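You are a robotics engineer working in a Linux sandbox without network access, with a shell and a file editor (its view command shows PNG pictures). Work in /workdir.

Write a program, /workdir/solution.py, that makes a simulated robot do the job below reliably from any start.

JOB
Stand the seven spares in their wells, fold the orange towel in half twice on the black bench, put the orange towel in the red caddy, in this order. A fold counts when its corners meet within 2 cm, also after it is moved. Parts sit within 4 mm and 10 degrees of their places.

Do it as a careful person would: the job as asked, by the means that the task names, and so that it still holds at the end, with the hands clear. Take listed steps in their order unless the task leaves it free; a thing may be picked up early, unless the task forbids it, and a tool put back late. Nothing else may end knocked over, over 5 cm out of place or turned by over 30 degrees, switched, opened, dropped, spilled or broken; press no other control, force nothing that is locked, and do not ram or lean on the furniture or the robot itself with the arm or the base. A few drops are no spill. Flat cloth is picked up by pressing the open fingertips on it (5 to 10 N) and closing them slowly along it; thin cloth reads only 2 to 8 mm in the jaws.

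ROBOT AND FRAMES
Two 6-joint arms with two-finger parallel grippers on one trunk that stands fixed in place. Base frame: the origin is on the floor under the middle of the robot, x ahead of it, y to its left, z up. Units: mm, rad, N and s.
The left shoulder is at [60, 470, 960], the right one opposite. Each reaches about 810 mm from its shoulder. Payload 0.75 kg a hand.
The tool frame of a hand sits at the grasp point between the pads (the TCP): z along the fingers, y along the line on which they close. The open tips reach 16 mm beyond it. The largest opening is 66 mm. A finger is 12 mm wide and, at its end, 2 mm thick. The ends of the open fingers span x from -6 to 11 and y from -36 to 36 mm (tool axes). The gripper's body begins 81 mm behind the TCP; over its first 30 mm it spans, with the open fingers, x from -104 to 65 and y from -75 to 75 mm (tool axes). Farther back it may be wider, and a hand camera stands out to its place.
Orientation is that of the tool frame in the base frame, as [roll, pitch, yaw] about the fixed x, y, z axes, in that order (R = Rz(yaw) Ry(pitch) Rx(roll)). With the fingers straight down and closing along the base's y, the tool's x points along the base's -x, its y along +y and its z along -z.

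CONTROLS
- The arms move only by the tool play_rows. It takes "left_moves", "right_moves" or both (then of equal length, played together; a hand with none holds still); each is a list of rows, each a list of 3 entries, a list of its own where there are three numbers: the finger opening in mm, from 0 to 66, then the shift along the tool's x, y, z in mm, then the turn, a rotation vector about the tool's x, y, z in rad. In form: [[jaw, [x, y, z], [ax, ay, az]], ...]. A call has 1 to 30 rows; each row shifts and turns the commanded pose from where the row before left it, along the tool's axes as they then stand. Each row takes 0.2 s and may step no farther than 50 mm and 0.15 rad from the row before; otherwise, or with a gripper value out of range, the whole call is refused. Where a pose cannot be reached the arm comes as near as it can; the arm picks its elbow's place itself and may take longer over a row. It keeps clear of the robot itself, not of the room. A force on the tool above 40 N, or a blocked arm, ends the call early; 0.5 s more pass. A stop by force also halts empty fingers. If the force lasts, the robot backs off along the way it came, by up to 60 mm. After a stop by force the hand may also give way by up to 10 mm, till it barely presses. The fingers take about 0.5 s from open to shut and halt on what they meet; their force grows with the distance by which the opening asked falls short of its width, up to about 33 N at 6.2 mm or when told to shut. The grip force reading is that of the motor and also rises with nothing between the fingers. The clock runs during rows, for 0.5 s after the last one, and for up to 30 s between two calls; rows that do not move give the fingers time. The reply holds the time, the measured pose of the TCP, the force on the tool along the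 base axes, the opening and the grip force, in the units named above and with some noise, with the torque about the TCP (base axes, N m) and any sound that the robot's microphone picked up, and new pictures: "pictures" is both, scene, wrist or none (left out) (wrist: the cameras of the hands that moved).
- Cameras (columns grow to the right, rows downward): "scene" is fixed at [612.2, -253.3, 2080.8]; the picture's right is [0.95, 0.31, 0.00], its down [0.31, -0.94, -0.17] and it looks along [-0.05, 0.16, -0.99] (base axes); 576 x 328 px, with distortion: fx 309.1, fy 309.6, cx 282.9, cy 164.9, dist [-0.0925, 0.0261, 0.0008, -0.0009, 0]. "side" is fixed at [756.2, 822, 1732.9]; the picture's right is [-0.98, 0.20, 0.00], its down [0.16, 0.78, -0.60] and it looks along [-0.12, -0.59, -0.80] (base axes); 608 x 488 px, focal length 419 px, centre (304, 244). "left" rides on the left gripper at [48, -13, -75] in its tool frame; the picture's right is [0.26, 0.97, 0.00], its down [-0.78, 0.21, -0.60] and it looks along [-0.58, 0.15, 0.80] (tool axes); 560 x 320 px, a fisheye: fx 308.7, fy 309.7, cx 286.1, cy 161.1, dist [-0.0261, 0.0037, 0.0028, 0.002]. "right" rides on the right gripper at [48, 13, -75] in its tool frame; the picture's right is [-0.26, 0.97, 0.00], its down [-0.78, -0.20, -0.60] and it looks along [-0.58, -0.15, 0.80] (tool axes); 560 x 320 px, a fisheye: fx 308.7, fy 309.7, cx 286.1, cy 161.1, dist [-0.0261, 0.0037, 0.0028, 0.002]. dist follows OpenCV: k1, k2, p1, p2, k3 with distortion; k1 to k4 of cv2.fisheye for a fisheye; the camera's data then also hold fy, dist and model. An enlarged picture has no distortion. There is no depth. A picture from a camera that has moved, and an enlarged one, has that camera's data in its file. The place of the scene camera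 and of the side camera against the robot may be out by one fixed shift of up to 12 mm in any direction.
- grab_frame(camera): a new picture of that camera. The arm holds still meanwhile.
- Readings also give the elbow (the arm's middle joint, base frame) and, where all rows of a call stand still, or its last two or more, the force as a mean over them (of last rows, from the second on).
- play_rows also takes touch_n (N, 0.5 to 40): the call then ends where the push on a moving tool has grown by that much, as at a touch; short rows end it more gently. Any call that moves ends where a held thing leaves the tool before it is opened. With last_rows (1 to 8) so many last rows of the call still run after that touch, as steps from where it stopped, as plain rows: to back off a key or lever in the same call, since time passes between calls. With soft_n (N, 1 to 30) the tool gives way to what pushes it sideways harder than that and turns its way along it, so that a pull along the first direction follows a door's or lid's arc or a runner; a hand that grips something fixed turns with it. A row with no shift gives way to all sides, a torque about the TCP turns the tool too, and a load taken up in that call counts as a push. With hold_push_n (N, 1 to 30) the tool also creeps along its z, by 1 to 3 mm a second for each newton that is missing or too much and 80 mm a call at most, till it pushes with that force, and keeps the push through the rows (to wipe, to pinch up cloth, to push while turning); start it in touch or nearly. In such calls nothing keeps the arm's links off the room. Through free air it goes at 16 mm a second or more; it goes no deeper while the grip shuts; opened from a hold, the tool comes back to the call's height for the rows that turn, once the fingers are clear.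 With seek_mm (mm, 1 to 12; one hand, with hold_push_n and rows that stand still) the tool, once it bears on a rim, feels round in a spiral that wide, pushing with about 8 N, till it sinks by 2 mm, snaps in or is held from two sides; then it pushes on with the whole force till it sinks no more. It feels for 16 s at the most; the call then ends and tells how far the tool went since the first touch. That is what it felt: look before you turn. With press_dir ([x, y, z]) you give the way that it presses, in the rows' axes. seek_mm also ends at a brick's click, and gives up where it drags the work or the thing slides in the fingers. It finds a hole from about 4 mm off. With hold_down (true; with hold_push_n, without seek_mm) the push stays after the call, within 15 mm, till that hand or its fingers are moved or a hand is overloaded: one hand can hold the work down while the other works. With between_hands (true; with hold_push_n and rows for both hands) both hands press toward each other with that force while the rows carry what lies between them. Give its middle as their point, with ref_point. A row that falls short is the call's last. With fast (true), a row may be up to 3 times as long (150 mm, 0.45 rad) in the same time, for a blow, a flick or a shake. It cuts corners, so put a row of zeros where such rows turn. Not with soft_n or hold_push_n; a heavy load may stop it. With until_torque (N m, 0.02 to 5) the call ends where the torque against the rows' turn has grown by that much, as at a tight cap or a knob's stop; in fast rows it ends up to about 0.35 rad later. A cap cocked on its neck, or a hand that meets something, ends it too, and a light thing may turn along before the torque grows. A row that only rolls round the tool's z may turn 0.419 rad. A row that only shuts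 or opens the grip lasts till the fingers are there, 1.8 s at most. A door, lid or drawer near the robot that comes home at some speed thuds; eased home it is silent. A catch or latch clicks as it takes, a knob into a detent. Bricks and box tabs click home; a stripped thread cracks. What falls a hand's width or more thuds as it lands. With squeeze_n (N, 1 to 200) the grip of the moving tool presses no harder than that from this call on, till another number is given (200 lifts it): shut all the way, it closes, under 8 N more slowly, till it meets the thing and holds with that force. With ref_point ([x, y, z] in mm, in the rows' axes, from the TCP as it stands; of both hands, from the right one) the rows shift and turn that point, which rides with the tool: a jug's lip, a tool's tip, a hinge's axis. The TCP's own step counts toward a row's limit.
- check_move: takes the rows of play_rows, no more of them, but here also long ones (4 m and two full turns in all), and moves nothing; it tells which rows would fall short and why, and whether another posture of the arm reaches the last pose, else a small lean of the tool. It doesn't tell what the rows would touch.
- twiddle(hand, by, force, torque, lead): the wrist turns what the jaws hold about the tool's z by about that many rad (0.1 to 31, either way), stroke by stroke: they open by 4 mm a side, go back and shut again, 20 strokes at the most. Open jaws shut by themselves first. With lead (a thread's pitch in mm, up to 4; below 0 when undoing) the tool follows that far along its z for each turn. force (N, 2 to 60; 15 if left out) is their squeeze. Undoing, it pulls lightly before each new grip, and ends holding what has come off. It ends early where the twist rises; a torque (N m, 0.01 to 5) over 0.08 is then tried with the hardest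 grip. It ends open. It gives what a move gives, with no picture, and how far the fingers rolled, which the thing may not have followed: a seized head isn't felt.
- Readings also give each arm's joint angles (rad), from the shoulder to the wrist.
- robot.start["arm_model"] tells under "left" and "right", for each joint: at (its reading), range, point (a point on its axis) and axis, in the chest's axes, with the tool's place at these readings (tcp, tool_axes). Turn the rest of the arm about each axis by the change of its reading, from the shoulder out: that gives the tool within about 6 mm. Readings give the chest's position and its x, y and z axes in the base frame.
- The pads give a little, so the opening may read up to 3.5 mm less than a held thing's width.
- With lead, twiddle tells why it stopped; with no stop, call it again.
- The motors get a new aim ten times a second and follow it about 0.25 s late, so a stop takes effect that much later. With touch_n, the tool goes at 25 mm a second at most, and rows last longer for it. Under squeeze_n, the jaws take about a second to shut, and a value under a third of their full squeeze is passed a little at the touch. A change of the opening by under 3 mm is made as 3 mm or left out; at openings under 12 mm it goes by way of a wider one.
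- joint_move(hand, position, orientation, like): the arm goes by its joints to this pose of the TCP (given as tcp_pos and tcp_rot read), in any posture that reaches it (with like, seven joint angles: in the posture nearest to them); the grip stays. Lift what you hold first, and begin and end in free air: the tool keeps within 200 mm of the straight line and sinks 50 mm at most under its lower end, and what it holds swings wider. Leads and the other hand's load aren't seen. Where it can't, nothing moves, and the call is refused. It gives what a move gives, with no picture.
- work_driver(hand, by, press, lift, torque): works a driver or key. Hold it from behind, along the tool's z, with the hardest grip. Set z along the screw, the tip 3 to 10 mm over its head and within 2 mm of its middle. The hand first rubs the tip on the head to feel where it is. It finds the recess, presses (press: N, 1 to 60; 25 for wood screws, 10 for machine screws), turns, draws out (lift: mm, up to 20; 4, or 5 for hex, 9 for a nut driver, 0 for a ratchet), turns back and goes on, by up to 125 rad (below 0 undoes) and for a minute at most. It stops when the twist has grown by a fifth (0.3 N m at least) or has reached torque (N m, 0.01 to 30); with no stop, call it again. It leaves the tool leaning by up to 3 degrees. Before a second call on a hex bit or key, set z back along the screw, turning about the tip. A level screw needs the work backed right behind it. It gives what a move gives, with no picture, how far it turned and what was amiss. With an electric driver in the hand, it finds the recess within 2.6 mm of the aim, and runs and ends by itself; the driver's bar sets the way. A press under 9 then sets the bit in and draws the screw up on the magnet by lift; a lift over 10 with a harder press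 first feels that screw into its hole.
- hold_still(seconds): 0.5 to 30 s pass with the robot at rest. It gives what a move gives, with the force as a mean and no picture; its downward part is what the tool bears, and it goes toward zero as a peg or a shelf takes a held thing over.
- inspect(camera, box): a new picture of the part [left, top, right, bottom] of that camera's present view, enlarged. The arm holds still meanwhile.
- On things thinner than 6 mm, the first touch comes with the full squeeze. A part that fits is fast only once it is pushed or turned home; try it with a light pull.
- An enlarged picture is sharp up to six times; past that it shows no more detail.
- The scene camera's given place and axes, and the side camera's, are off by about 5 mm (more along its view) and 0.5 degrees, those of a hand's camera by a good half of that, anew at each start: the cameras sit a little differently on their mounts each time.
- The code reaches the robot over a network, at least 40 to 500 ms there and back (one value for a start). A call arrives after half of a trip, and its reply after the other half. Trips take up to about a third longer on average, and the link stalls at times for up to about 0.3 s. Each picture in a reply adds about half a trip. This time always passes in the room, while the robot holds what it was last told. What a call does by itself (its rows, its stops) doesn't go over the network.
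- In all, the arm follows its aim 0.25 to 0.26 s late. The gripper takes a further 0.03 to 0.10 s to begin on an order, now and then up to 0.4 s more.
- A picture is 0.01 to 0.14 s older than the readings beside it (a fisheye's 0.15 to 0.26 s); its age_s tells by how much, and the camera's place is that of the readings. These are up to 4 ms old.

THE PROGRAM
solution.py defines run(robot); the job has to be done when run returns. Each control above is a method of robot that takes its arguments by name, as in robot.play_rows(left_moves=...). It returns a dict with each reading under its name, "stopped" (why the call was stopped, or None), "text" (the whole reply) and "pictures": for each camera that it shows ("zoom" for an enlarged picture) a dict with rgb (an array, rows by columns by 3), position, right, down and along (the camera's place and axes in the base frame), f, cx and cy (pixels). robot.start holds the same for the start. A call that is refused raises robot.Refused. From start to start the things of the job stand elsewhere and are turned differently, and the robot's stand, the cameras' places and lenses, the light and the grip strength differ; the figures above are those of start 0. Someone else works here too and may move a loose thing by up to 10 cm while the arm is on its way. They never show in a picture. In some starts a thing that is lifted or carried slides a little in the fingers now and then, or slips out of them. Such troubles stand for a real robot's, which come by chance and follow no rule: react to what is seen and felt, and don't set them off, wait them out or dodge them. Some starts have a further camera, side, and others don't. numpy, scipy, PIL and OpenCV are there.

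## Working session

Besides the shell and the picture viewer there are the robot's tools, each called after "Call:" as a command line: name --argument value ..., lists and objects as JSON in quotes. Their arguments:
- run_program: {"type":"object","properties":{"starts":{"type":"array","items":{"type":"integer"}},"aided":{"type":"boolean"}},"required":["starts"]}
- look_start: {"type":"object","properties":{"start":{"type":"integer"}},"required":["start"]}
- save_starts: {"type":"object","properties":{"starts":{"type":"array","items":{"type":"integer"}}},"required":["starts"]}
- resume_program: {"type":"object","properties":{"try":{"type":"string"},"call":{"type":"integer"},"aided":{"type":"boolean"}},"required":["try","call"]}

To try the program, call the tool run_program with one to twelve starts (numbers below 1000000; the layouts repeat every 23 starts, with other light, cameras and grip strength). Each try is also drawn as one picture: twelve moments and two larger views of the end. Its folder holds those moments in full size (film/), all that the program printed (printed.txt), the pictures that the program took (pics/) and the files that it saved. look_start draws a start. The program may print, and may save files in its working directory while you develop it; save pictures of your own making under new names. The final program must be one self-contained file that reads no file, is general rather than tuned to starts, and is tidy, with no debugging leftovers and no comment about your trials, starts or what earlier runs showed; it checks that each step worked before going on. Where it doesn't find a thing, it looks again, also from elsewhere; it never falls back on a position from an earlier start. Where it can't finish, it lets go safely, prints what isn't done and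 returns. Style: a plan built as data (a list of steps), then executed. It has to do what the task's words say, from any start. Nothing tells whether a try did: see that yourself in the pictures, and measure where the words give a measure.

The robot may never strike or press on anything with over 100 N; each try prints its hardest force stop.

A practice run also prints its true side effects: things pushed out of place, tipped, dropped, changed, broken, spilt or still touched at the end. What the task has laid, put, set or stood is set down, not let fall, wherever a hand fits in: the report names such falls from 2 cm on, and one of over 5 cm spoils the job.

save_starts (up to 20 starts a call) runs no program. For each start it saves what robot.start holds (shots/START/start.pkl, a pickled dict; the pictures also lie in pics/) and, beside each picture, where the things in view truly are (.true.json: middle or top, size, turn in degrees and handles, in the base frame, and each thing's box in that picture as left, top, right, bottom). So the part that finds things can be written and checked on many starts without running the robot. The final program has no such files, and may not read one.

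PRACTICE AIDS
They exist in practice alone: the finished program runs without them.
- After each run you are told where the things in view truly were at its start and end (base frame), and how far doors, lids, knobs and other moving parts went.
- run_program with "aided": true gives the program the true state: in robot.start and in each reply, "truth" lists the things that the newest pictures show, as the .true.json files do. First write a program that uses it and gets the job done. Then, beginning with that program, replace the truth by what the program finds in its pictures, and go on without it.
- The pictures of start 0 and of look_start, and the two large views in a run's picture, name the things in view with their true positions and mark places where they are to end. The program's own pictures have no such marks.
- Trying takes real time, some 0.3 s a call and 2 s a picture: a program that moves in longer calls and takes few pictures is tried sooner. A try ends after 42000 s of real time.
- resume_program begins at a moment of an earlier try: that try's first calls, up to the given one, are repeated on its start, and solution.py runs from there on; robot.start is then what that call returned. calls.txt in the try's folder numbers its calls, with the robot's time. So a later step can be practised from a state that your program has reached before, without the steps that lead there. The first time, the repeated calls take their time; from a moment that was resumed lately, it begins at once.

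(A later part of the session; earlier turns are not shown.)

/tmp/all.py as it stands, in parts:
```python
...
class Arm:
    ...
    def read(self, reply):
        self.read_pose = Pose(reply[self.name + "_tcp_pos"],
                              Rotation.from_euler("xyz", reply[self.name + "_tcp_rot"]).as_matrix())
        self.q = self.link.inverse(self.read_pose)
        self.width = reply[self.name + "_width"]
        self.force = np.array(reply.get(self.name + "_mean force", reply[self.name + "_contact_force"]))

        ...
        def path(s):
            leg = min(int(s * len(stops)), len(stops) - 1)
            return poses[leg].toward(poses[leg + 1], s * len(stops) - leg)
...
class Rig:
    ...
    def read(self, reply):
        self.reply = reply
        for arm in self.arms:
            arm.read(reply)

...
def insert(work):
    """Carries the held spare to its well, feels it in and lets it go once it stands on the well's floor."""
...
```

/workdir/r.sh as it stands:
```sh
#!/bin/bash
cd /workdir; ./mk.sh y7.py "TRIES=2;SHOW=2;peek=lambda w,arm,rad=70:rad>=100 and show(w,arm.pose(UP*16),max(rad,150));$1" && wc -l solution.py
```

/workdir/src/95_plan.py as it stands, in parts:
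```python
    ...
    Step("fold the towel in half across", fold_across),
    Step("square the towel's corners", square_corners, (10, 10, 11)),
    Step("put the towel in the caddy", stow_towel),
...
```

```bash
cd /workdir; cat src/90_towel.py
```

```text
# ---------------------------------------------------------------- folding and stowing the towel

OPEN_TOWEL, HALF_TOWEL, QUARTER_TOWEL = (400.0, 260.0), (395.0, 124.0), (200.0, 129.0)
# The stops of both pinched ends: their way from the robot, their height, and their part of the hands' roll.
LAY_ENDS = ((-175, 155, 0), (-90, 70, 0.5), (-22, 14, 1), (0, 8, 1), (25, 25, 1), (0, 150, 0))
# The stops of the left and of the right far corner: its way from the near corner across and inward, its height, and its turn.
LAY_CORNERS = (((200, 20, 55, 0), (140, 8, 95, 0), (95, 0, 65, 0), (60, -2, 18, 0)),
               ((200, 90, 60, 0.4), (140, 50, 110, 0), (85, 12, 70, 0), (36, 0, 18, 0)))
# The stops of the hand that stows the towel: its way along the caddy, its height, and its roll.
LAY_IN_CADDY = ((110, 305, CARRY_ROLL), (190, 200, CARRY_ROLL), (205, 160, 0.2), (140, 90, 0.5), (50, 25, 0.6), (0, 14, 0.6),
                (-48, 30, 0.1), (-48, 130, 0))
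LEAD = 7.0  # how far toward the right end the upper half is to lie, as the second fold makes it stand out at the left one
FOLD_INSET = 48.0  # how far from its open side the halved towel is clamped, so that neither side of it droops
# By the number of hands at work: the pitch that holds the fold up, and the aim beyond and aside of the lower end.
SECOND_FOLD = {2: (0.0, 1, 3), 1: (0.04, 8, 7)}


def lies_as(towel, size, leeway=1.0):
    """Whether the towel's outline is a neat rectangle of about this length and width."""
    return max(abs(towel.length - size[0]) / 22, *np.abs(towel.widths - size[1]) / 20, towel.misfit / 1500) < leeway


def folding_place(work):
    """Where on the bench the middle of the first fold is to lie: between the arms and clear of the caddy."""
    top, between = work.top, np.mean([arm.link.shoulder for arm in work.arms], axis=0)
    place = at_height(between + 400 * top.across, work.bench)
    place += top.across * max((top.corners[0] - place) @ top.across + 180, 0)
    return place + top.along * max(between[1] + 10 - place[1], np.max((caddy_corners(work.caddy) - place) @ top.along) + 245)


def towel_ends(work):
    """For each end of the towel, the arm that works there, its near and its far corner, and the way inward from there."""
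    towel = work.towel
    return [(work.arms[0], towel.corners[[3, 2]], -towel.along), (work.arms[-1], towel.corners[:2], towel.along)]


def needed_pull(work):
    """How far the open towel has to come toward the robot for its middle line to be within easy reach."""
    def ease(pull):
        return min(pressing_ease(work, arm, corners.mean(axis=0) + PINCH_FROM_END * inward - pull * work.towel.across, inward)
                   for arm, corners, inward in towel_ends(work))

    pulls = range(0, max(int(work.top.depth(work.towel.corners).min()) - 20, 1), 10)
    return max(pulls, key=lambda pull: min(ease(pull), 0.15)) if ease(0) < 0.02 else 0


def drag_into_the_clear(work):
    """Slides the open towel along its diagonals to where a lone hand reaches its corners and keeps off the robot's stand."""
    arm, towel = work.arms[0], work.towel
    rim, diagonals = np.concatenate([np.linspace(*side, 8) for side in towel.sides()]), unit(towel.corners[2:] - towel.middle)

    def cost(travels):
        shift = travels @ diagonals
        off_stand = np.linalg.norm(np.maximum(np.abs(rim + shift) - np.abs(arm.link.shoulder) - STAND, 0)[:, :2], axis=1)
        lacks = 85 - off_stand, arm.radius(rim + shift) - 650, 10 - work.top.depth(rim + shift)
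        return np.abs(travels).sum() + 5 * max(np.max(lacks), -shift @ work.top.along, 0)

    travels = min(itertools.product(range(-240, 241, 30), repeat=2), key=cost)
    note("drag", travels)
    for shift in sorted((travel * way for travel, way in zip(travels, diagonals) if travel), key=lambda way: -way @ towel.along):
        slide_cloth(work, {arm: (outermost(work.towel.spots, shift) - 40 * unit(shift) + CLOTH * UP, shift)})
        find_towel(work)


def smooth_ends(work, pull):
    """Draws the open towel flat, and on by pull: by its near edge or, where the bench has little room there, by its far one."""
    def strokes_at(edge):
        for arm, corners, inward in ends:
            span = corners[edge] - corners[1 - edge]
            way, hidden = unit(span - span @ inward * inward), max(OPEN_TOWEL[1] - length(span), 0)
            point, travel = corners[edge] - 22 * way + 40 * inward + CLOTH * UP, hidden + abs(pull) + 18
            yield arm, (point, (travel + min(work.top.depth(point + travel * way) - 10, 0)) * way)

    ends = [(arm, find_corners(work.towel.view, end_borders(corners, inward), CLOTH, 30), inward)
            for arm, corners, inward in towel_ends(work)]
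    cramped = not pull and min(work.top.depth(corners[1]) for _, corners, _ in ends) < OPEN_TOWEL[1] + 15
    in_reach = all(pressing_ease(work, arm, point + shift, arm.outward(point)) > 0 for arm, (point, shift) in strokes_at(1))
    strokes = list(strokes_at(int(cramped and in_reach)))
    note("spread", pull, cramped, in_reach)
    for first in range(0, len(strokes), len(work.arms)):
        slide_cloth(work, dict(strokes[first:first + len(work.arms)]))
    find_towel(work)


def check_halves(work, ends):
    """Looks whether each hand has pinched the towel's middle line, and notes how to aim the next time if not."""
    errors = {arm.name: imbalance(work, arm, unit(far - near), inward) for arm, (near, far), inward in ends}
    note("imbalance", *errors.values())
    work.pinch_trim.update({hand: np.clip(error / 4, -3, 3) for hand, error in errors.items()})
    if max(map(abs, errors.values())) > 11 + work.attempt:
        raise Mishap("the fingers hold the towel off its middle")


def halve_by_ends(work):
    """Lifts both ends of the towel by their middles, so that the halves hang together, and lays them down away from the robot."""
    rig, across, ends, routes = work.rig, work.top.across, towel_ends(work), {}
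    holds = [sight_corners(work, arm, end_borders(corners, inward), CLOTH).mean(axis=0) + PINCH_FROM_END * inward
             for arm, corners, inward in ends]
    for (arm, _, inward), hold, sign in zip(ends, holds, (-1, 1)):
        facing = sign * work.top.along
        place = folding_place(work) - facing * (length(holds[0] - holds[1]) / 2 + 5)
        routes[arm] = first_in_reach(arm, (
            [tips_at(hold + rise, inward, 0, pitch) for rise in (CLOTH * UP, 170 * UP - 25 * across - 3 * inward)]
            + [tips_at(place + ahead * across + height * UP, facing, sign * min(roll * part, roll), pitch)
               for ahead, height, part in LAY_ENDS]
            for pitch in free_pitches(work, hold + CLOTH * UP, inward) for roll in np.arange(0.6, -0.41, -0.1)))
    pinch(work, {arm: route[0].shifted(work.pinch_trim[arm.name] * across) for arm, route in routes.items()})
    check_halves(work, ends)
    rig.lines({arm: route[1:2] for arm, route in routes.items()})
    rig.lines({arm: route[2:3] for arm, route in routes.items()})
    show(work, work.towel.middle, 300)
    rig.lines({arm: route[3:-2] for arm, route in routes.items()}, touching=True)
    rig.grip(list(routes), 20.0)
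    rig.lines({arm: route[-2:] for arm, route in routes.items()})
    find_towel(work)


def turn_corner_over(work, sign, stops):
    """Pinches the far corner at the towel's left (-1) or right (1) end, unless it is folded, and lays it on the near one."""
    rig, arm, spots, top = work.rig, work.arms[0], work.towel.spots, work.top
    other, near, far = (outermost(spots, ahead * top.across + sign * inward * top.along)
                        for ahead, inward in ((-1, 1), (-1, -1), (2, -1)))
    if length(far - near) < 0.75 * OPEN_TOWEL[1]:
        return
    inward, across = unit(other - near), sign * np.cross(unit(other - near), UP)
    bisector = unit(spots[np.linalg.norm(spots - far, axis=1) < 45].mean(axis=0) - far)
    side, end = (about_z(angle) @ bisector for angle in (-sign * math.pi / 4, sign * math.pi / 4))
    far, = sight_corners(work, arm, end_borders((far + 60 * end, far), side, 60)[1:], CLOTH)
    pinch(work, {arm: rolled(arm, far + 20 * side + 12 * end + CLOTH * UP, side, 0, 0)})
    route = [rolled(arm, near + ahead * across + back * inward + height * UP, about_z(sign * yaw) @ inward, 0, 0)
             for ahead, back, height, yaw in (*stops, *np.add(stops[-1], [(-30, 0, 12, 0), (-30, 0, 112, 0)]))]
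    for pose in route[:-2]:
        rig.line(arm, pose, 70.0, touching=True)
    rig.grip([arm], 24.0)
    rig.lines({arm: route[-2:]})
    find_towel(work)


def smooth_towel(work):
    """Makes the open towel lie flat and within reach, and notes how far from each end its first stripe lies."""
    if abs(work.towel.length - OPEN_TOWEL[0]) > 30 or work.towel.widths.min() < 170:
        raise Unfinished("the towel doesn't lie open")
    if work.one_handed:
        drag_into_the_clear(work)
    smooth_ends(work, needed_pull(work))
    if not lies_as(work.towel, OPEN_TOWEL, 1 + work.attempt / 3):
        raise Mishap("the towel doesn't lie flat")
    work.hems = [np.ptp(border_and_stripe(work.towel.view, corners[0], inward, work.towel.across, CLOTH))
                 for _, corners, inward in towel_ends(work)]
    note("hems", work.hems)


def fold_along(work):
    """Smooths the towel and halves it: both ends at once, or corner by corner where only one hand reaches it."""
    find_towel(work)
    if lies_as(work.towel, HALF_TOWEL, 2):
        return
    if not work.turned_corners:
        smooth_towel(work)
    if work.one_handed:
        for sign, stops in zip((-1, 1), LAY_CORNERS):
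            turn_corner_over(work, sign, stops)
            work.turned_corners = True
    else:
        halve_by_ends(work)
    if not lies_as(work.towel, HALF_TOWEL, 2):
        raise Mishap("the towel's long edges don't meet")


def mismatches(work):
    """Looks how far the upper corner at each end of the halved towel falls short of the lower one: across and along."""
    find_towel(work)
    view, across = work.towel.view, work.towel.across
    for (_, corners, inward), hem in zip(towel_ends(work), work.hems):
        corner = find_corners(view, end_borders((corners[0], corners[0] + 60 * across), inward, 45)[::2], 2 * CLOTH, 25)[0]
        short = uncovered(view, corner, inward, across)
        border, stripe = border_and_stripe(view, corner + short * across, inward, across, 2 * CLOTH)
        yield short, 1.25 * (stripe - hem - border)


def match_corners(work):
    """Slides the upper layer of the halved towel till its corners lie on the lower ones."""
    lead = LEAD
    for strokes in range(5):
        (left_across, left_along), (right_across, right_along) = mismatches(work)
        note("mismatch", left_across, left_along, right_across, right_along)
        errors = [(left_across, max(left_along - LEAD, 0)), (right_across, max(right_along, lead * (left_along < LEAD - 1)))]
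        end = int(length(errors[1]) > length(errors[0]))
        (short, inside), (arm, corners, inward) = errors[end], towel_ends(work)[end]
        if math.hypot(short, inside) < 5 + strokes:
            break
        error, lead = short * work.towel.across + inside * inward, lead * (1 - end)
        slide_cloth(work, {arm: (corners[0] + error + 22 * (work.towel.across + inward) + 2 * CLOTH * UP, -error)})


def fold_across(work):
    """Takes the halved towel by its left end, draws it straight and lays that end on the other."""
    rig, arm = work.rig, work.arms[0]
    find_towel(work)
    towel, along, across = work.towel, work.towel.along, work.towel.across
    if lies_as(towel, QUARTER_TOWEL):
        return
    if not lies_as(towel, HALF_TOWEL, 2):
        raise Unfinished("the towel doesn't lie in half")
    near, far = sight_corners(work, arm, end_borders(towel.corners[[3, 2]], -along), 2 * CLOTH)
    more_pitch, beyond, aside = SECOND_FOLD[len(work.arms)]
    grip, pitch = scoop(work, arm, near, far, -along, FOLD_INSET)
    depth, inset, pitch = -grip @ along - beyond, grip @ across + aside, max(pitch, 0)
    room = np.max((caddy_corners(work.caddy) - towel.corners[0]) @ along) + 210
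    drag = along * max(room, 0 if work.one_handed else 20 - towel.corners[0, 1], 30)
    haul(rig, arm, rolled(arm, near + grip + drag + 22 * across + 20 * UP, across, -0.7, pitch))
    peek(work, arm, 300)
    corners = towel.corners[:2] + drag
    view = rig.zoom(np.vstack([corners, corners + 90 * along]), margin=50)
    near = find_corners(view, end_borders(corners, along), 2 * CLOTH, 40)[0]
    work.lower_end, end = near, near + inset * across
    route = first_in_reach(arm, (
        [tips_at(end + back * along + height * UP, across, roll, pitch + more) for back, height, roll in (
            (290, 100, -0.3), (200, 175, 0.1), (110, 105, 0.25), (depth + 20, 42, lean), (depth + 3, 20, 0),
            (-25, 36, 0), (0, 140, 0))]
        for more in np.arange(more_pitch, 0.6, 0.04) for lean in (0.6, 0.5, 0.4, 0.3, 0.2)))
    rig.lines({arm: route[:3]})
    peek(work, arm, 100)
    rig.lines({arm: route[3:5]}, 60.0, touching=True)
    note("laid", depth, inset, arm.pose.p - route[4].p, arm.width)
    peek(work, arm, 100)
    rig.grip([arm], 36.0)
    rig.line(arm, route[5], 40.0)
    rig.line(arm, route[6])
    find_towel(work)
    if not lies_as(work.towel, QUARTER_TOWEL):
        raise Mishap("the towel's ends don't meet")


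def in_caddy(work):
    """Whether all of the towel lies in the caddy's compartment."""
    corners = work.caddy.inverse()(work.towel.corners)[:, :2]
    return bool(np.all((corners > -CADDY_HALF - 4) & (corners < [CADDY_HALF[0] + 4, RACK_EDGE + 4])))


def open_corner(work):
    """The corner of the folded towel's outline at which its four corners meet, and the ways along and across from there."""
    towel = work.towel
    pointing = work.caddy.R @ [-1, 1, 0] if in_caddy(work) else -towel.along - towel.across
    corner = outermost(towel.corners, pointing) + UP * CADDY_FLOOR * in_caddy(work)
    return corner, *(axis * np.sign(axis @ (towel.middle - corner)) for axis in (towel.along, towel.across))


def stagger(work):
    """Looks by how much layers stand out beyond others at the folded towel's open end."""
    find_towel(work)
    corner, inward, aside = open_corner(work)
    border, stripe = border_and_stripe(work.towel.view, corner, inward, aside, 4 * CLOTH)
    lower = border if in_caddy(work) else (work.lower_end - corner) @ inward
    note("stagger", stripe - work.hems[0] - border, lower - border)
    return max(stripe - work.hems[0], lower) - border


def pat_corner(work):
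    """Pats down the layers that a push has raised at the folded towel's open corner."""
    corner, inward, aside = open_corner(work)
    poke(work, rack_arm(work), corner + 14 * aside, inward, (14, 60), (14, 20))
    note("patted", stagger(work))


def square_corners(work, *allowances):
    """Pushes in layers that stand out at the folded towel's open end: once, and deeper, for each allowance that they pass."""
    arm, excess, pushes = rack_arm(work), stagger(work), 0
    while pushes < len(allowances) and excess > allowances[pushes]:
        corner, inward, aside = open_corner(work)
        corner = sight_corners(work, arm, end_borders((corner, corner + aside * work.towel.widths.mean()), inward), 4 * CLOTH)[0]
        poke(work, arm, corner + 16 * aside, inward, (-20, 5), (min(excess - 1, 13) + 8 * min(pushes, 1), 5))
        excess, pushes = stagger(work), pushes + 1
    if excess > 19:
        raise Mishap("the towel's corners don't meet")
    if pushes and in_caddy(work):
        pat_corner(work)


def stowing_route(work, arm):
    """Poses that bring the hanging towel over the caddy, lay it down toward the robot and draw the fingers off it.

    Also returns how much the hand has to pitch when it lays the towel down, in order to reach that far.
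    """
    ahead, facing = work.caddy.R[:, 0], -work.caddy.R[:, 1]
    end = work.caddy([-105 if work.one_handed else -75, 20 - GRIP_INSET, CADDY_FLOOR])

    def least_pitched(x, height, roll):
        for pitch in np.arange(0, 0.65, 0.02):
            with contextlib.suppress(Mishap):
                return rolled(arm, end + x * ahead + height * UP, facing, roll, pitch)
        raise Unfinished("the caddy is out of reach")

    route = list(itertools.starmap(least_pitched, LAY_IN_CADDY))
    return route, math.asin(route[5].R[:, 2] @ facing)


def stow_towel(work):
    """Takes the folded towel by its open end, carries it over the spares and lays it in the caddy the same way up."""
    rig, arm = work.rig, rack_arm(work)
    check_caddy(work)
    find_towel(work)
    towel, along, across = work.towel, work.towel.along, work.towel.across
    if not lies_as(towel, QUARTER_TOWEL):
        raise Unfinished("the towel isn't folded")
    if in_caddy(work):
        return
    route, pitch = stowing_route(work, arm)
    near, far = sight_corners(work, arm, end_borders(towel.corners[:2], along), 4 * CLOTH)
    grip = near + scoop(work, arm, near, far, along, GRIP_INSET, pitch)[0]
    rig.lines({arm: [rolled(arm, grip + ahead * along + height * UP, across, roll, pitch) for ahead, height, roll in
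                     ((10, 30, 0.7), (80, 150, CARRY_ROLL), (80, 215, CARRY_ROLL))]}, 70.0)
    rig.follow({arm: arm.swing_to(rolled(arm, grip - 40 * along + 310 * UP, across, CARRY_ROLL, pitch), route[0])}, 110.0)
    peek(work, arm, 200)
    rig.lines({arm: route[1:4]}, 70.0)
    rig.lines({arm: route[4:6]}, 70.0, touching=True)
    peek(work, arm, 170)
    rig.grip([arm], 44.0)
    peek(work, arm, 170)
    rig.line(arm, route[6], 50.0)
    rig.line(arm, route[7])
    find_towel(work)
    if not (in_caddy(work) and lies_as(work.towel, QUARTER_TOWEL)):
        raise Mishap("the towel doesn't lie folded in the caddy")


def lower_towel(work, arms):
    """Brings the hands that hold the towel down to the caddy's floor, if they are over it, or else to the free bench."""
    middle = np.mean([arm.pose.p for arm in arms], axis=0)
    drop = middle[2] - work.bench - 50
    aside = at_height(folding_place(work) - middle, 0) * (work.caddy.inverse()(middle)[1] > RACK_EDGE - 40)
    if drop > 20:
        work.rig.lines({arm: [arm.goal.shifted(aside), arm.goal.shifted(aside - UP * drop)] for arm in arms}, touching=True)
```

```bash
cd /workdir; cat dev/ed.py; python3 - <<'E'
import sys; sys.path.insert(0,'dev')
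p='src/90_towel.py'; s=open(p).read()
def rep(a,b):
    global s
    assert s.count(a)==1,a
    s=s.replace(a,b)
rep('''    """Looks by how much layers stand out beyond others at the folded towel's open end."""''','''    """Looks by how much other layers stand out at the folded towel's open end: beyond the top one and beyond the lower half."""''')
rep('''    return max(stripe - work.hems[0], lower) - border
''','''    return np.array([stripe - work.hems[0], lower]) - border
''')
rep('''excess > allowances[pushes]:''','''any(excess > allowances[pushes]):''')
rep('''(min(excess - 1, 13) + 8''','''(min(max(excess) - 1, 13) + 8''')
rep('''    if excess > 19:''','''    if max(excess) > 19:''')
open(p,'w').write(s)
p='src/95_plan.py'; s=open(p).read()
rep('''square_corners, (10, 10, 11)),''','''square_corners, ((14.5, 6.5), (17, 8), (17, 8))),''')
open(p,'w').write(s)
E
cat dev/y7.py; cat mk.sh; ls runs | tail -15
```

```text
def sub(f,a,b):
    f=find(f); s=open(f).read(); assert s.count(a)==1,(f,a[:80],s.count(a)); open(f,'w').write(s.replace(a,b))
def find(f):
    import glob
    return f if '/' in f else glob.glob('/workdir/src/'+f+'*')[0]
def swap(f,name,new):
    """replace top-level def/class, or 'Class.method'"""
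    import ast
    f=find(f); s=open(f).read(); body=ast.parse(s).body
    for part in name.split('.'):
        node=[n for n in body if getattr(n,'name',None)==part][0]; body=node.body
    L=s.split('\n'); a=min([node.lineno]+[d.lineno for d in node.decorator_list])-1; b=node.end_lineno
    if not new:
        while b<len(L)-1 and not L[b].strip(): b+=1
    open(f,'w').write('\n'.join(L[:a]+(new.rstrip('\n').lstrip('\n').split('\n') if new else [])+L[b:]))
import traceback
def run(robot):
    r=Rec(robot)
    try:
        first=0
        if globals().get("VARIANTS"): variant(*VARIANTS)
        if globals().get('RESUME'):
            run_,n,first=RESUME(robot) if callable(RESUME) else RESUME; w=restore(r,run_,n)
        else:
            if 'left' not in r.start['pictures']:
                r.start=dict(r.start); r.start['pictures']={}
                for c in ('scene','left','right','side'):
                    try: r.start['pictures'].update(r.grab_frame(camera=c)['pictures'])
                    except r.Refused: print('no',c)
            w=Workplace(r)
            if globals().get('FRESH'):
                w.seated=set(SPARES)
                for step in PLAN[:3]: carry_out(w,step)
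                w.spares={name: seat_of(w.caddy, name) for name in SPARES}; first=FRESH
                checkpoint(w,'fresh')
        if globals().get('EXP'): globals()[EXP](w); return
        for step in PLAN[first:globals().get('UPTO',99)]:
            t=time.time(); c=time.process_time(); note('STEP',step.what)
            try: carry_out(w,step)
            except Unfinished as e: note('UNFINISHED',e); print('UNFINISHED',step.what,e); break
            checkpoint(w,'%.0fs'%(time.time()-t))
    except Exception: note(traceback.format_exc()); print(traceback.format_exc()[-90:])
    finally: save()

_mm=mismatches
def mismatches(w):
    R=list(_mm(w)); t=truths(LOG[-1][2]).get('orange towel')
    if t:
        c=np.array(t['own_corners']); out=[]
        for ij,inward in(([3,2],-w.towel.along),([0,1],w.towel.along)):
            lo,hi=c[ij] if w.one_handed else c[ij[::-1]]; out+=[(hi-lo)@w.towel.across,(hi-lo)@inward]
        note('REL true',np.round(out),'seen',np.round(np.ravel(R))); tag(hems=w.hems,rel=out,corners=w.towel.corners,what='show')
    return R
_note=note
def note(*a):
    if a[0]=='MISHAP':
        import sys; a=(*a,[f.name+':%d'%f.lineno for f in traceback.extract_tb(sys.exc_info()[2])][1:])
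    _note(*a)
def ck(w,label=''):
    checkpoint(w,label)
_st=smooth_towel
def smooth_towel(w):
    _st(w); w.turned_corners=w.one_handed; ck(w,'smooth'); w.turned_corners=False
def expF(w):
    fold_along(w); mismatches(w); ck(w)
def expS(w):
    find_towel(w); smooth_towel(w)
#!/bin/bash
cd /workdir; cat src/*.py > /tmp/all.py; python3 dev/lint.py /tmp/all.py || { echo "def run(robot): pass" > solution.py; exit 1; }
cat src/*.py dev/x_base.py dev/$1 > solution.py; echo "$2" >> solution.py; python3 -m py_compile solution.py
167_start480
168_start324
168_start325
168_start326
168_start327
168_start328
168_start329
168_start330
168_start331
168_start332
168_start333
168_start334
168_start335
169_start334
170_start335
```

```bash
cd /workdir; cat src/88_cloth_handling.py src/38_cloth.py
```

```text
# ---------------------------------------------------------------- handling cloth

TIP = FINGER_SECTIONS[0, 0]
LEAST_CLOTH = 1.2  # the opening under which the jaws hold no cloth
PINCH_FROM_END, PINCH_JAW, PINCH_PUSH, SLIDE_PUSH = 27.0, 50.0, 9.0, 4.0
SCOOP_ROLL, CLAMP_ROLL, CARRY_ROLL = 0.95, 0.8, 0.1
GRIP_DEPTH, GRIP_INSET = 30.0, 38.0  # how far from a folded towel's end and from its open side the fingertips clamp it


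def tips_at(point, facing, roll=0.0, pitch=0.0, aside=0.0):
    """The tool pose with the fingertips at a point, swung to the left of facing by roll and along it by pitch."""
    R = turn(facing * roll) @ hand_axes(heading(facing), facing * pitch)
    return Pose(point - R @ [0, aside, TIP] + UP * 5 * abs(math.sin(pitch)), R)


def first_in_reach(arm, routes):
    """The first of these lists of poses that the arm takes with ease, or else the easiest."""
    routes = list(routes)
    eases = [min(arm.ease(*route), 0.05) for route in routes]
    note("reach", arm.name, int(np.argmax(eases)), max(eases)) if max(eases) < 0.05 else None
    if max(eases) < -0.05:
        raise Mishap(f"the towel is out of the {arm.name} arm's reach")
    return routes[int(np.argmax(eases))]


def rolled(arm, point, facing, roll, pitch):
    """The pose with the fingertips at a point that comes as near to this roll as the arm allows."""
    changes = sorted(np.arange(-1, 1, 0.04), key=abs)
    return first_in_reach(arm, ([tips_at(point, facing, roll + change, pitch)] for change in changes))[0]


def end_borders(corners, inward, depth=100):
    """The two sides at an end of the towel and that end itself, each as a line with the cloth to its left."""
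    (near, far), across = corners, unit(corners[1] - corners[0])
    lines = [(near + depth * inward, near + 8 * inward), (far + 8 * inward, far + depth * inward),
             (near + 8 * across, far - 8 * across)]
    return [line[::int(np.sign(np.cross(across, inward)[2]))] for line in lines]


def find_corners(view, borders, thickness, reach):
    """The corners at which an end of the towel meets its sides, in a picture; borders tells about where these lie."""
    *sides, end = edges = [cloth_side(view, *line, thickness, reach) for line in borders]
    if None in edges:
        raise Mishap("the towel isn't where it was seen")
    found = np.array([crossing(side, end) for side in sides])
    tag(what="end", corners=found)
    note("end", view.source[0], found[:, :2].ravel(), (found - [crossing(b, borders[-1]) for b in borders[:-1]])[:, :2].ravel())
    return found


def end_viewpoint(work, arm, borders):
    """The pose from which the hand's camera sees an end of the towel best: unhidden, from close by and not from one side."""
    lens, middle, things, boxes = work.rig.lens(arm), np.mean(borders[-1], axis=0), obstacles(work), hand_boxes(arm.jaw)
    lens.hidden = finger_shade(lens, arm.mount, arm.jaw, 6)
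    border, inward = np.array([np.linspace(*line, 8) for line in borders]), np.cross(UP, unit(borders[-1][1] - middle))

    def merit(pose):
        lens.pose = pose * arm.mount
        away = lens.pose.p - middle
        if arm.ease(pose) < -0.05 or abs(arm.polar(pose)[5]) > 2.2 or clearance(work, arm, pose, boxes, things) < 24:
            return -np.inf
        gaps = np.arccos(np.max(unit(border - lens.pose.p) @ unit(things - lens.pose.p).T, axis=2)) * length(away)
        seen = np.mean(in_sight(lens, lens.pixels(border), 20) & (gaps > 7), axis=1)
        return (min(arm.ease(pose), 0.05) * 10 + 2 * min(seen.min(), 0.75) + 0.3 * seen.mean() - length(away) / 800
                - 0.5 * abs(np.cross(inward, away)[2]) / away[2] + work.dither(0.04))

    return max((aimed(arm, middle + height * UP - back * way, middle + ahead * way)
                for way in map(level, heading(inward) + np.arange(20) * math.pi / 10)
                for height in (240, 300) for back in range(20, 300, 50) for ahead in (0, 60, 120)), key=merit)


def sight_corners(work, arm, borders, thickness):
    """Looks with the hand's camera where exactly the corners at an end of the towel are."""
    rig, arm.jaw = work.rig, OPEN
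    rig.park(*[other for other in rig.arms if other is not arm])
    rig.swing(arm, end_viewpoint(work, arm, borders), rest=2)
    return find_corners(rig.look(arm), borders, thickness, 16)


def free_pitches(work, point, facing):
    """The pitches at which a hand can press on the cloth at this point and stay clear of the spares."""
    things, boxes = obstacles(work), hand_boxes(OPEN)
    return [0.0, *itertools.takewhile(lambda pitch: box_gap(boxes, tips_at(point, facing, 0, pitch).inverse()(things)) > 0,
                                      np.arange(0.05, 1, 0.05))]


def pressing_ease(work, arm, point, facing):
    """With how much ease the arm presses on the cloth at this point, at the best of its free pitches."""
    return max(arm.ease(tips_at(point, facing, 0, pitch)) for pitch in free_pitches(work, point, facing))


def press_cloth(rig, goals, jaw, push):
    """Presses the fingertips on the cloth at these poses, coming from just above them."""
    for arm in goals:
        arm.jaw = jaw
    above = {arm: goal.shifted(UP * 18) for arm, goal in goals.items()}
    rig.lines({arm: [pose] for arm, pose in above.items()}, rest=2)
    rig.settle(above, 1.5, 2)
    rig.lines({arm: [arm.goal.shifted(-UP * 16)] for arm in goals}, 40.0, touching=True)
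    rig.play({arm: [None] * 8 for arm in goals}, hold_push_n=push, squeeze_n=200)
    note("pressed", [(goal.inverse() * arm.pose).p for arm, goal in goals.items()])


def slide_cloth(work, strokes):
    """Slides the cloth, or its top layer, under the fingertips; each arm's stroke is a point and a shift."""
    rig = work.rig
    starts = {arm: first_in_reach(arm, ([tips_at(point + part * shift, arm.outward(point), 0, pitch) for part in (0, 1)]
                                        for pitch in free_pitches(work, point, arm.outward(point))))[0]
              for arm, (point, shift) in strokes.items()}
    rig.follow({arm: arm.swing_to(arm.raised(start, 150)) for arm, start in starts.items()})
    press_cloth(rig, starts, 16.0, SLIDE_PUSH)
    ends = {arm: arm.pose.p + shift for arm, (_, shift) in strokes.items()}
    for gain in (1, 2):
        rig.lines({arm: [arm.goal.shifted(gain * at_height(end - arm.pose.p, 0))] for arm, end in ends.items()}, 40.0, rest=2,
                  touching=True, hold_push_n=SLIDE_PUSH)
    note("slid", [(strokes[arm][1], arm.pose.p - end) for arm, end in ends.items()])
    rig.lines({arm: [arm.pose.shifted(UP * 20), arm.raised(arm.pose, 150)] for arm in strokes})


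def pinch(work, goals):
    """Presses the open fingertips on the flat cloth at these poses and closes them slowly along it, till each hand holds it."""
    rig, arms = work.rig, list(goals)
    rig.follow({arm: arm.swing_to(arm.raised(goals[arm], 150)) for arm in arms})
    for jaw in (PINCH_JAW, PINCH_JAW + 8, OPEN):
        press_cloth(rig, {arm: goals[arm] for arm in arms}, jaw, PINCH_PUSH)
        jaws = [*np.arange(jaw, 0, -4), 0, 0, 0]
        rig.play({arm: [None] * len(jaws) for arm in arms}, jaws, hold_push_n=PINCH_PUSH)
        rig.grip(arms, 0.0)
        note("pinched", [((goals[arm].inverse() * arm.pose).p, arm.width) for arm in arms])
        rig.lines({arm: [goals[arm].shifted(UP * 20)] for arm in arms}, 50.0, rest=2)
        arms = [arm for arm in arms if arm.width < LEAST_CLOTH]
        if not arms:
            break
    check_cloth(*goals)


def imbalance(work, arm, across, inward):
    """Looks how much more of the towel lies beyond the pinching fingers than before them."""
    view, tips = work.rig.look(arm), at_height(arm.pose(TIP * UP), work.bench)
    corners = tips - PINCH_FROM_END * inward + np.outer([-108, 108], across)
    sides = [cloth_side(view, *line, CLOTH, 30) for line in end_borders(corners, inward, 55)[:2]]
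    if None in sides:
        raise Mishap("the towel's sides aren't where they should be")
    note("sides", [(np.mean(side, axis=0) - tips) @ across for side in sides])
    return 2 * (np.mean(sides, axis=(0, 1)) - tips) @ across


def check_cloth(*arms):
    for arm in arms:
        if arm.width < LEAST_CLOTH:
            raise Mishap(f"the {arm.name} hand has no hold of the towel")
        arm.least_width = LEAST_CLOTH


def scoop(work, arm, near, far, inward, inset, wanted_pitch=0.0):
    """Slips a finger under the rounded fold at an end of the towel, slides it along that end and clamps all layers.

    Returns the way from the near corner to the fingertips, and the pitch at which the hand holds that end level.
    """
    rig, side, arm.jaw = work.rig, np.sign(np.cross(far - near, inward)[2]), OPEN
    facing, grip = side * np.cross(inward, UP), near + inset * unit(far - near)
    stops = [far - 7 * facing + depth * inward + height * UP for depth, height in ((-15, 150), (-15, 14), (-15, 3), (18, 0))]
    stops.append(grip + (GRIP_DEPTH - 4) * inward)
    high, low, down, entered, under, clamp = first_in_reach(arm, (
        [tips_at(stop, facing, side * SCOOP_ROLL, pitch, -side * (OPEN / 2 + 1)) for stop in stops]
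        + [tips_at(grip + GRIP_DEPTH * inward + 12 * UP, facing, side * CLAMP_ROLL, pitch, -side * 3)]
        for pitch in sorted(np.arange(-0.48, 0.5, 0.04), key=lambda pitch: abs(pitch - wanted_pitch))))
    rig.swing(arm, high)
    rig.line(arm, low)
    rig.line(arm, arm.goal.nudged(down.minus(arm.pose)), 40.0, touching=True)
    rig.press(arm, 2, 6)
    note("scoop down", arm.pose.p - down.p)
    rig.line(arm, arm.goal.shifted(at_height(entered.p - arm.pose.p, 0)), 50.0, touching=True, **arm.bearing_down(2))
    note("entered", arm.pose.p - entered.p)
    rig.lines({arm: [under.shifted(UP * 3 - 14 * facing - 12 * inward), under.shifted(UP * 3)]}, 60.0, touching=True)
    note("scoop in", arm.pose.p - under.p)
    border = cloth_side(rig.look(arm), *(near + 34 * inward, near + 6 * inward)[::int(side)], 2 * CLOTH, 14)
    dragged = min((border[1] - near) @ facing, 3) if border else 0
    note("dragged", dragged)
    start, parts = arm.goal, np.minimum(np.arange(1, 11) / 8, 1)
    rig.play({arm: [arm.command(start.toward(clamp, min(1.1 * part, 1))) for part in parts]}, list(OPEN * (1 - parts)),
             squeeze_n=200)
    note("clamped", arm.pose.p - clamp.p, arm.width)
    peek(work, arm)
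    check_cloth(arm)
    return at_height(arm.pose(TIP * UP) - near - dragged * facing, 0), math.asin(clamp.R[:, 2] @ facing)


def haul(rig, arm, goal):
    """Draws the held cloth along the bench to a pose, lifted as far as the hand needs to pass the robot's stand."""
    sweep = np.concatenate([arm.goal.toward(goal, part)(box_corners(hand_boxes(0))) for part in np.linspace(0, 1, 9)])
    lift = UP * next((height for height in range(0, 90, 10) if stand_gap(arm, sweep + height * UP) > 15), 90)
    rig.lines({arm: [arm.goal.shifted(lift), goal.shifted(lift)]})


def poke(work, arm, point, facing, start, end):
    """Moves the shut fingertips from start to end and back; each is a distance ahead of a point and a height over it."""
    rig, arm.jaw = work.rig, 0.0
    high, first, last = first_in_reach(arm, (
        [tips_at(point + ahead * facing + height * UP, facing, 0, pitch) for ahead, height in ((start[0], 130), start, end)]
        for pitch in np.arange(0.1, 0.8, 0.04)))
    rig.swing(arm, high)
    rig.line(arm, first, 80.0)
    rig.line(arm, arm.goal.nudged(last.minus(arm.pose)), 25.0, rest=2, touching=True)
    note("squared", end, arm.pose.p - last.p)
    peek(work, arm)
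    rig.lines({arm: [first, high]})


# ---------------------------------------------------------------- the bench and the towel in pictures

BENCH_SIZE = np.array([680.0, 1180.0])
CLOTH = 4.0  # what a layer adds to the height
WHITES = ((0.78, 0.9), (0.92, 0.97))  # the exposures from which on a pixel is white cloth: on a dull and on a shining bench


class Plan:
    """A level grid of points, to see a picture as if from straight above."""

    def __init__(self, frame, half, step):
        self.frame, self.step, self.low = frame, step, -np.array(half, float)
        x, y = np.meshgrid(*[np.arange(-h, h + step / 2, step) for h in half])
        self.points = frame(np.dstack([x, y, 0 * x]))

    def of(self, view, image):
        pixels = view.pixels(self.points)
        return (sample(image, pixels).T * in_sight(view, pixels, 1).T).T

    def place(self, cells):
        cells = np.reshape(cells, (-1, 2))
        return self.frame(np.column_stack([cells * self.step + self.low, np.zeros(len(cells))]))

    def at(self, image, points):
        return sample(image, (self.frame.inverse()(points)[None, :, :2] - self.low) / self.step)[0]

    def disc(self, radius):
        size = 2 * int(radius / self.step) + 1
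        return cv2.getStructuringElement(cv2.MORPH_ELLIPSE, (size, size))


class Outline:
    """Four corners, counterclockwise from the near right one; the long sides are the near and the far one."""

    def __init__(self, corners):
        self.corners = np.array(corners, float)
        self.middle = self.corners.mean(axis=0)
        a, b, c, d = self.corners
        self.along = unit(c + d - a - b)
        self.across = np.cross(self.along, UP)
        self.length = float((c + d - a - b) @ self.along / 2)
        self.widths = np.array([b - a, c - d]) @ self.across

    @classmethod
    def rectangle(cls, frame, size):
        return cls(frame(np.column_stack([-CORNER_SIGNS * size / 2, np.zeros(4)])))

    @classmethod
    def around(cls, points, away):
        """The least rectangle round the points, with its near side opposite to the direction away."""
        middle, sides, angle = cv2.minAreaRect(points[:, :2].astype(np.float32))
        across = level(math.radians(angle + 90 * (sides[0] > sides[1])))
        frame = Pose(at_height(middle, points[0, 2]), about_z(heading(across * np.sign(across @ away))))
        return cls.rectangle(frame, sorted(sides))

    def sides(self):
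        return zip(self.corners, np.roll(self.corners, -1, axis=0))

    def depth(self, points):
        """How far inside the points lie; negative outside."""
        inward = np.cross(UP, unit(np.roll(self.corners, -1, axis=0) - self.corners))
        return np.min(np.asarray(points) @ inward.T - np.sum(self.corners * inward, axis=1), axis=-1)


def largest_blob(mask):
    _, labels, stats, _ = cv2.connectedComponentsWithStats(mask.astype(np.uint8), connectivity=4)
    return labels == 1 + (np.argmax(stats[1:, cv2.CC_STAT_AREA]) if len(stats) > 1 else 0)


@per_view
def exposure(view):
    """The picture's red and green, as parts of the most that it shows of each."""
    return view.rgb[..., :2] / np.maximum(np.percentile(view.rgb[::3, ::3, :2], 99.8, axis=(0, 1)), 210).astype(np.float32)


@per_view
def orangeness(view):
    """How much of each pixel is the towel's orange, which glare makes a pale yellow, from 0 to 1."""
    r, g, b = np.moveaxis(balanced(view) + 0.12, -1, 0)
    hue, glaring = (g - b) / np.maximum(r - b, 1e-3), exposure(view) > 0.92
    return (ramp((g - b) / g * (1 + 0.6 * glaring.all(axis=2)), 0.06, 0.2) * ramp(hue, 0.22, 0.34)
            * np.maximum(ramp(hue, 0.9, 0.75), glaring[..., 0]))


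@per_view
def clothness(view, white=WHITES[0]):
    """How much of each pixel is the towel, be it orange, or white by a stripe or by glare."""
    return np.maximum(orangeness(view), ramp(exposure(view).min(axis=2), *white))


def spot_bench(view, caddy, stand):
    """The bench's top: the rectangle of its size, with the caddy on it, whose sides lie best on edges off the robot's stand."""
    light = np.log(view.rgb.astype(np.float32) + 20)
    plain = cv2.erode((redness(view.rgb) < 0.5).astype(np.float32), np.ones((3, 3)), borderValue=0)
    best = (-np.inf, None)
    for angle in np.radians(np.arange(-20, 20.1, 0.5)):
        plan = Plan(caddy * Pose(R=about_z(angle)), BENCH_SIZE - CADDY_HALF, 5.0)
        picture, usable = plan.of(view, light), cv2.erode(plan.of(view, plain), np.ones((3, 3))) > 0.9
        steps = np.minimum(np.abs(np.gradient(picture, axis=(0, 1))).max(axis=3), 0.07) * usable * (stand.depth(plan.points) < 0)
        width, depth = (BENCH_SIZE / plan.step).astype(int)
        ends, sides = np.cumsum(steps[0] - steps[1], axis=1), np.cumsum(steps[1] - steps[0], axis=0)
        ends, sides = ends[:, width:] - ends[:, :-width], sides[depth:] - sides[:-depth]
        score = ends[depth:] + ends[:-depth] + ndimage.maximum_filter1d(sides, 13)[:, width:] + sides[:, :-width]
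        corner = np.unravel_index(np.argmax(score), score.shape)[::-1]
        middle = plan.place(corner + BENCH_SIZE / 2 / plan.step)[0]
        best = max(best, (score.max(), Pose(middle, plan.frame.R)), key=lambda b: b[0])
    return Outline.rectangle(best[1], BENCH_SIZE)


def cloth_side(view, start, end, thickness, reach, whites=WHITES):
    """The towel's border near the line from start to end, with the cloth to its left: its two ends, or None."""
    along, middle = unit(end - start), (start + end) / 2
    outward = np.cross(along, UP)
    height = thickness if (view.pose.p - middle) @ outward < 0 else min(thickness / 3, 5)
    plan = Plan(Pose(middle + UP * height, about_z(heading(outward))), (reach + 4, length(end - start) / 2), 0.5)
    sums = np.cumsum(cv2.blur(plan.of(view, 2 * clothness(view, whites[0]) - 1), (1, 5))[::4], axis=1)
    step = (2 * sums[:, 8:-8] - sums[:, :-16] - sums[:, 16:]) / 16
    clear = step.max(axis=1) >= np.clip(np.percentile(step.max(axis=1), 65), 0.53, 0.62)
    stations, offsets = np.linspace(0, 1, len(step))[clear], np.argmax(step, axis=1)[clear] * 0.5 - reach
    if clear.mean() < 0.25:
        return cloth_side(view, start, end, thickness, reach, whites[1:]) if whites[1:] else None
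    line = np.array([0, np.median(offsets)])
    for width in (8, 4, 2, 2):
        line = np.polyfit(stations, offsets, 1, w=1 / (1 + ((offsets - np.polyval(line, stations)) / width) ** 2))
    return start + outward * line[1], end + outward * line.sum()


def crossing(first, second):
    (a, b), (c, d) = first, second
    return a + (b - a) * np.cross(c - a, d - c)[2] / np.cross(b - a, d - c)[2]


def spot_towel(view, bench):
    """The outline of the towel, open or folded, in an overview; None if there is none."""
    plan = Plan(Pose(bench.middle + 5 * UP, about_z(heading(bench.across))), BENCH_SIZE / 2 + 60, 2.0)
    bright, on_bench = balanced(view)[..., 0] > 1.15, bench.depth(plan.points) > -20
    orange, cloth = (cv2.medianBlur((plan.of(view, image * bright) * on_bench > 0.5).astype(np.uint8), 5)
                     for image in (orangeness(view), clothness(view)))
    solid = cv2.morphologyEx(cloth & cv2.dilate(orange, plan.disc(24)), cv2.MORPH_CLOSE, plan.disc(16))
    body = largest_blob(cv2.morphologyEx(solid, cv2.MORPH_OPEN, plan.disc(40)))
    if not body.any() or not solid[body].all():
        return None
    rough = Outline.around(plan.place(np.argwhere(body)[:, ::-1]) - 5 * UP, bench.across + 0.3 * bench.along)
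    outline = rough
    for reach in (45, 12):
        sides = [(a + 10 * unit(b - a), b - 10 * unit(b - a)) for a, b in outline.sides()]
        sides = [cloth_side(view, *side, 4e5 / (rough.length * rough.widths[0]), reach) or side for side in sides]
        outline = Outline([crossing(sides[i - 1], sides[i]) for i in range(4)])
    inside, cloth = outline.depth(plan.points) * view.holds(view.pixels(plan.points), 4), largest_blob(solid & cloth | body)
    outline.misfit = float(np.sum(cloth & (inside < -6)) + np.sum(~cloth & (inside > 6))) * plan.step ** 2
    outline.view, outline.spots = view, plan.points[cloth] - 5 * UP
    return outline


def border_and_stripe(view, corner, inward, aside, thickness):
    """How far inward from a corner of the outline the cloth begins, and how far the top layer's first stripe lies."""
    depths = np.arange(-30, 120, 0.5)
    grid = corner + depths[:, None] * inward + np.arange(14, 38, 2)[:, None, None] * aside
    orange = np.median(sample(orangeness(view), view.pixels(grid + UP * 0.6 * thickness)), axis=0)
    pale = np.median(sample(view.rgb[..., 2], view.pixels(grid + UP * 1.2 * thickness)), axis=0)
    border = depths[np.argmin(np.cumsum(orange - 0.5)[depths < 30])]
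    band = -ndimage.gaussian_filter1d(pale, 18, order=2) * (np.abs(depths - border - 65) < 35)
    return float(border), float(depths[np.argmax(band)])


def uncovered(view, corner, inward, aside):
    """How far aside from a corner of the halved towel the upper layer begins, as a step in the shading tells."""
    ways = np.arange(3, 50, 0.5)
    grid = corner + ways[:, None] * aside + np.arange(12, 34)[:, None, None] * inward + UP * 2 * CLOTH
    light = sample(np.log(view.rgb.astype(np.float32) + 10).sum(axis=2), view.pixels(grid))
    steps = np.abs(np.median(ndimage.gaussian_filter1d(light, 2, axis=1, order=1, mode="nearest"), axis=0))
    note("uncovered", ways[np.argmax(steps)], steps.max() * 100, np.median(steps) * 100)
    return float(ways[np.argmax(steps)] - ways[0]) if steps.max() > 0.02 else 0.0


def roughness(towel, points):
    """How much the shading tells of wrinkles round these points of the open towel."""
    view, plan = towel.view, Plan(Pose(towel.middle + 4 * UP, about_z(heading(towel.across))), (150, 225), 2.0)
    plain = cv2.erode((plan.of(view, orangeness(view)) > 0.9).astype(np.float32), plan.disc(6))
    light = plan.of(view, np.log(view.rgb[..., :2].mean(axis=2, dtype=np.float32) + 10))
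    fine, broad = (cv2.GaussianBlur(light * plain, (0, 0), blur) / (cv2.GaussianBlur(plain, (0, 0), blur) + 1e-6)
                   for blur in (2, 7))
    shade = cv2.GaussianBlur(np.abs(fine - broad) * plain, (0, 0), 3)
    return plan.at(cv2.GaussianBlur(cv2.dilate(shade, plan.disc(24)), (0, 0), 4), points) / np.percentile(shade, 99.5)
```

```bash
cd /workdir; ./r.sh "TRIES=10;show=lambda *a:0;peek=lambda *a:0;RESUME=match(('168_start334',566,13),('168_start335',640,13))"
```

```text
3060 solution.py
```

Call:
resume_program --try "168_start334" --call 566 --aided true

```text
start 334: the program ran to its end; ended at 1257 s after 69 calls; force stops 0; side effects: none; picture: runs/171_start334/film.png
truly, at the start (base frame, mm): grease pot middle [695.0, 418.0, 760.0], turned -14.0 degrees; small descaler bottle middle [304.0, 258.0, 778.0], turned -155.0 degrees; yellow thermostat carton middle [543.0, 450.0, 771.0], turned -68.0 degrees; drain valve middle [341.0, 362.0, 764.0], turned 165.0 degrees; anode rod middle [501.0, 248.0, 784.0], turned -63.0 degrees; sealant stick middle [453.0, 283.0, 772.0], turned -33.0 degrees; blue lamp carton middle [443.0, 368.0, 763.0], turned -79.0 degrees; orange towel middle [395.0, -3.0, 740.0], its own corners [[258.0, -196.0, 739.0], [511.0, -207.0, 741.0], [526.0, 191.0, 739.0], [282.0, 201.0, 739.0]], 97% lying open; black bench top [569.0, -67.0, 736.0], turned -96.0 degrees; red caddy top [391.0, -446.0, 740.0], turned -96.0 degrees; red caddy middle [395.0, -410.0, 751.0], turned -96.0 degrees
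truly, at the end (base frame, mm): grease pot middle [546.0, -315.0, 764.0], turned -108.0 degrees; small descaler bottle middle [492.0, -309.0, 782.0], turned 152.0 degrees; yellow thermostat carton middle [445.0, -305.0, 775.0], turned 84.0 degrees; drain valve middle [398.0, -298.0, 768.0], turned 77.0 degrees; anode rod middle [355.0, -294.0, 788.0], turned -128.0 degrees; sealant stick middle [312.0, -289.0, 776.0], turned -100.0 degrees; blue lamp carton middle [267.0, -284.0, 767.0], turned 175.0 degrees; orange towel middle [393.0, -441.0, 754.0], its own corners [[297.0, -398.0, 748.0], [295.0, -404.0, 744.0], [298.0, -388.0, 755.0], [297.0, -386.0, 748.0]], 25% lying open; black bench top [569.0, -67.0, 736.0], turned -96.0 degrees; red caddy top [391.0, -446.0, 740.0], turned -96.0 degrees; red caddy middle [395.0, -410.0, 751.0], turned -96.0 degrees
RESUMED ('168_start334', 566, 13) 1
```

Call:
resume_program --try "168_start335" --call 640 --aided true

```text
start 335: the program ran to its end; ended at 1175 s after 68 calls; force stops 0; side effects: none; picture: runs/172_start335/film.png
truly, at the start (base frame, mm): grease pot middle [488.0, 455.0, 766.0], turned 32.0 degrees; small descaler bottle middle [412.0, 583.0, 784.0], turned 100.0 degrees; yellow thermostat carton middle [469.0, 321.0, 777.0], turned -99.0 degrees; drain valve middle [610.0, 460.0, 770.0], turned -4.0 degrees; anode rod middle [392.0, 468.0, 790.0], turned -104.0 degrees; sealant stick middle [548.0, 486.0, 778.0], turned -2.0 degrees; blue lamp carton middle [270.0, 334.0, 769.0], turned 144.0 degrees; orange towel middle [499.0, 82.0, 746.0], its own corners [[385.0, -126.0, 745.0], [637.0, -108.0, 747.0], [608.0, 289.0, 745.0], [364.0, 272.0, 745.0]], 96%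 lying open; black bench top [616.0, 57.0, 742.0], turned -85.0 degrees; red caddy top [515.0, -349.0, 746.0], turned -85.0 degrees; red caddy middle [512.0, -313.0, 757.0], turned -85.0 degrees
truly, at the end (base frame, mm): grease pot middle [641.0, -191.0, 770.0], turned -116.0 degrees; small descaler bottle middle [589.0, -196.0, 788.0], turned 46.0 degrees; yellow thermostat carton middle [540.0, -201.0, 781.0], turned -84.0 degrees; drain valve middle [494.0, -202.0, 774.0], turned -73.0 degrees; anode rod middle [449.0, -206.0, 794.0], turned -129.0 degrees; sealant stick middle [405.0, -211.0, 782.0], turned -81.0 degrees; blue lamp carton middle [361.0, -214.0, 773.0], turned -175.0 degrees; orange towel middle [505.0, -347.0, 758.0], its own corners [[403.0, -304.0, 754.0], [405.0, -297.0, 749.0], [407.0, -307.0, 767.0], [400.0, -304.0, 762.0]], 26% lying open; black bench top [616.0, 57.0, 742.0], turned -85.0 degrees; red caddy top [515.0, -349.0, 746.0], turned -85.0 degrees
RESUMED ('168_start335', 640, 13) 1
```

```bash
cd /workdir; cat dev/final.py; python3 dev/final.py; wc -l solution.py; python3 dev/lint.py solution.py; cp solution.py dev/final_v8.py; rm -rf dev/src_v8; cp -r src dev/src_v8
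```

```text
import ast,glob,re,sys
s=''.join(open(f).read() for f in sorted(glob.glob('/workdir/src/*.py')))
L=s.split('\n'); drop=set()
def dbg(v):
    if isinstance(v,ast.IfExp): v=v.body
    return isinstance(v,ast.Call) and getattr(v.func,'id','') in('note','tag','show','peek')
for n in ast.walk(ast.parse(s)):
    if isinstance(n,ast.Expr) and dbg(n.value): drop|=set(range(n.lineno-1,n.end_lineno))
    if isinstance(n,ast.If) and not n.orelse and all(isinstance(b,ast.Expr) and dbg(b.value) for b in n.body): drop|=set(range(n.lineno-1,n.end_lineno))
out='\n'.join(l for i,l in enumerate(L) if i not in drop).rstrip()+'\n'
assert not re.search(r'\b(note|tag|show|peek)\(',out)
open('/workdir/solution.py','w').write(out); print(len(out.split('\n')),'lines')
2826 lines
2825 solution.py
```

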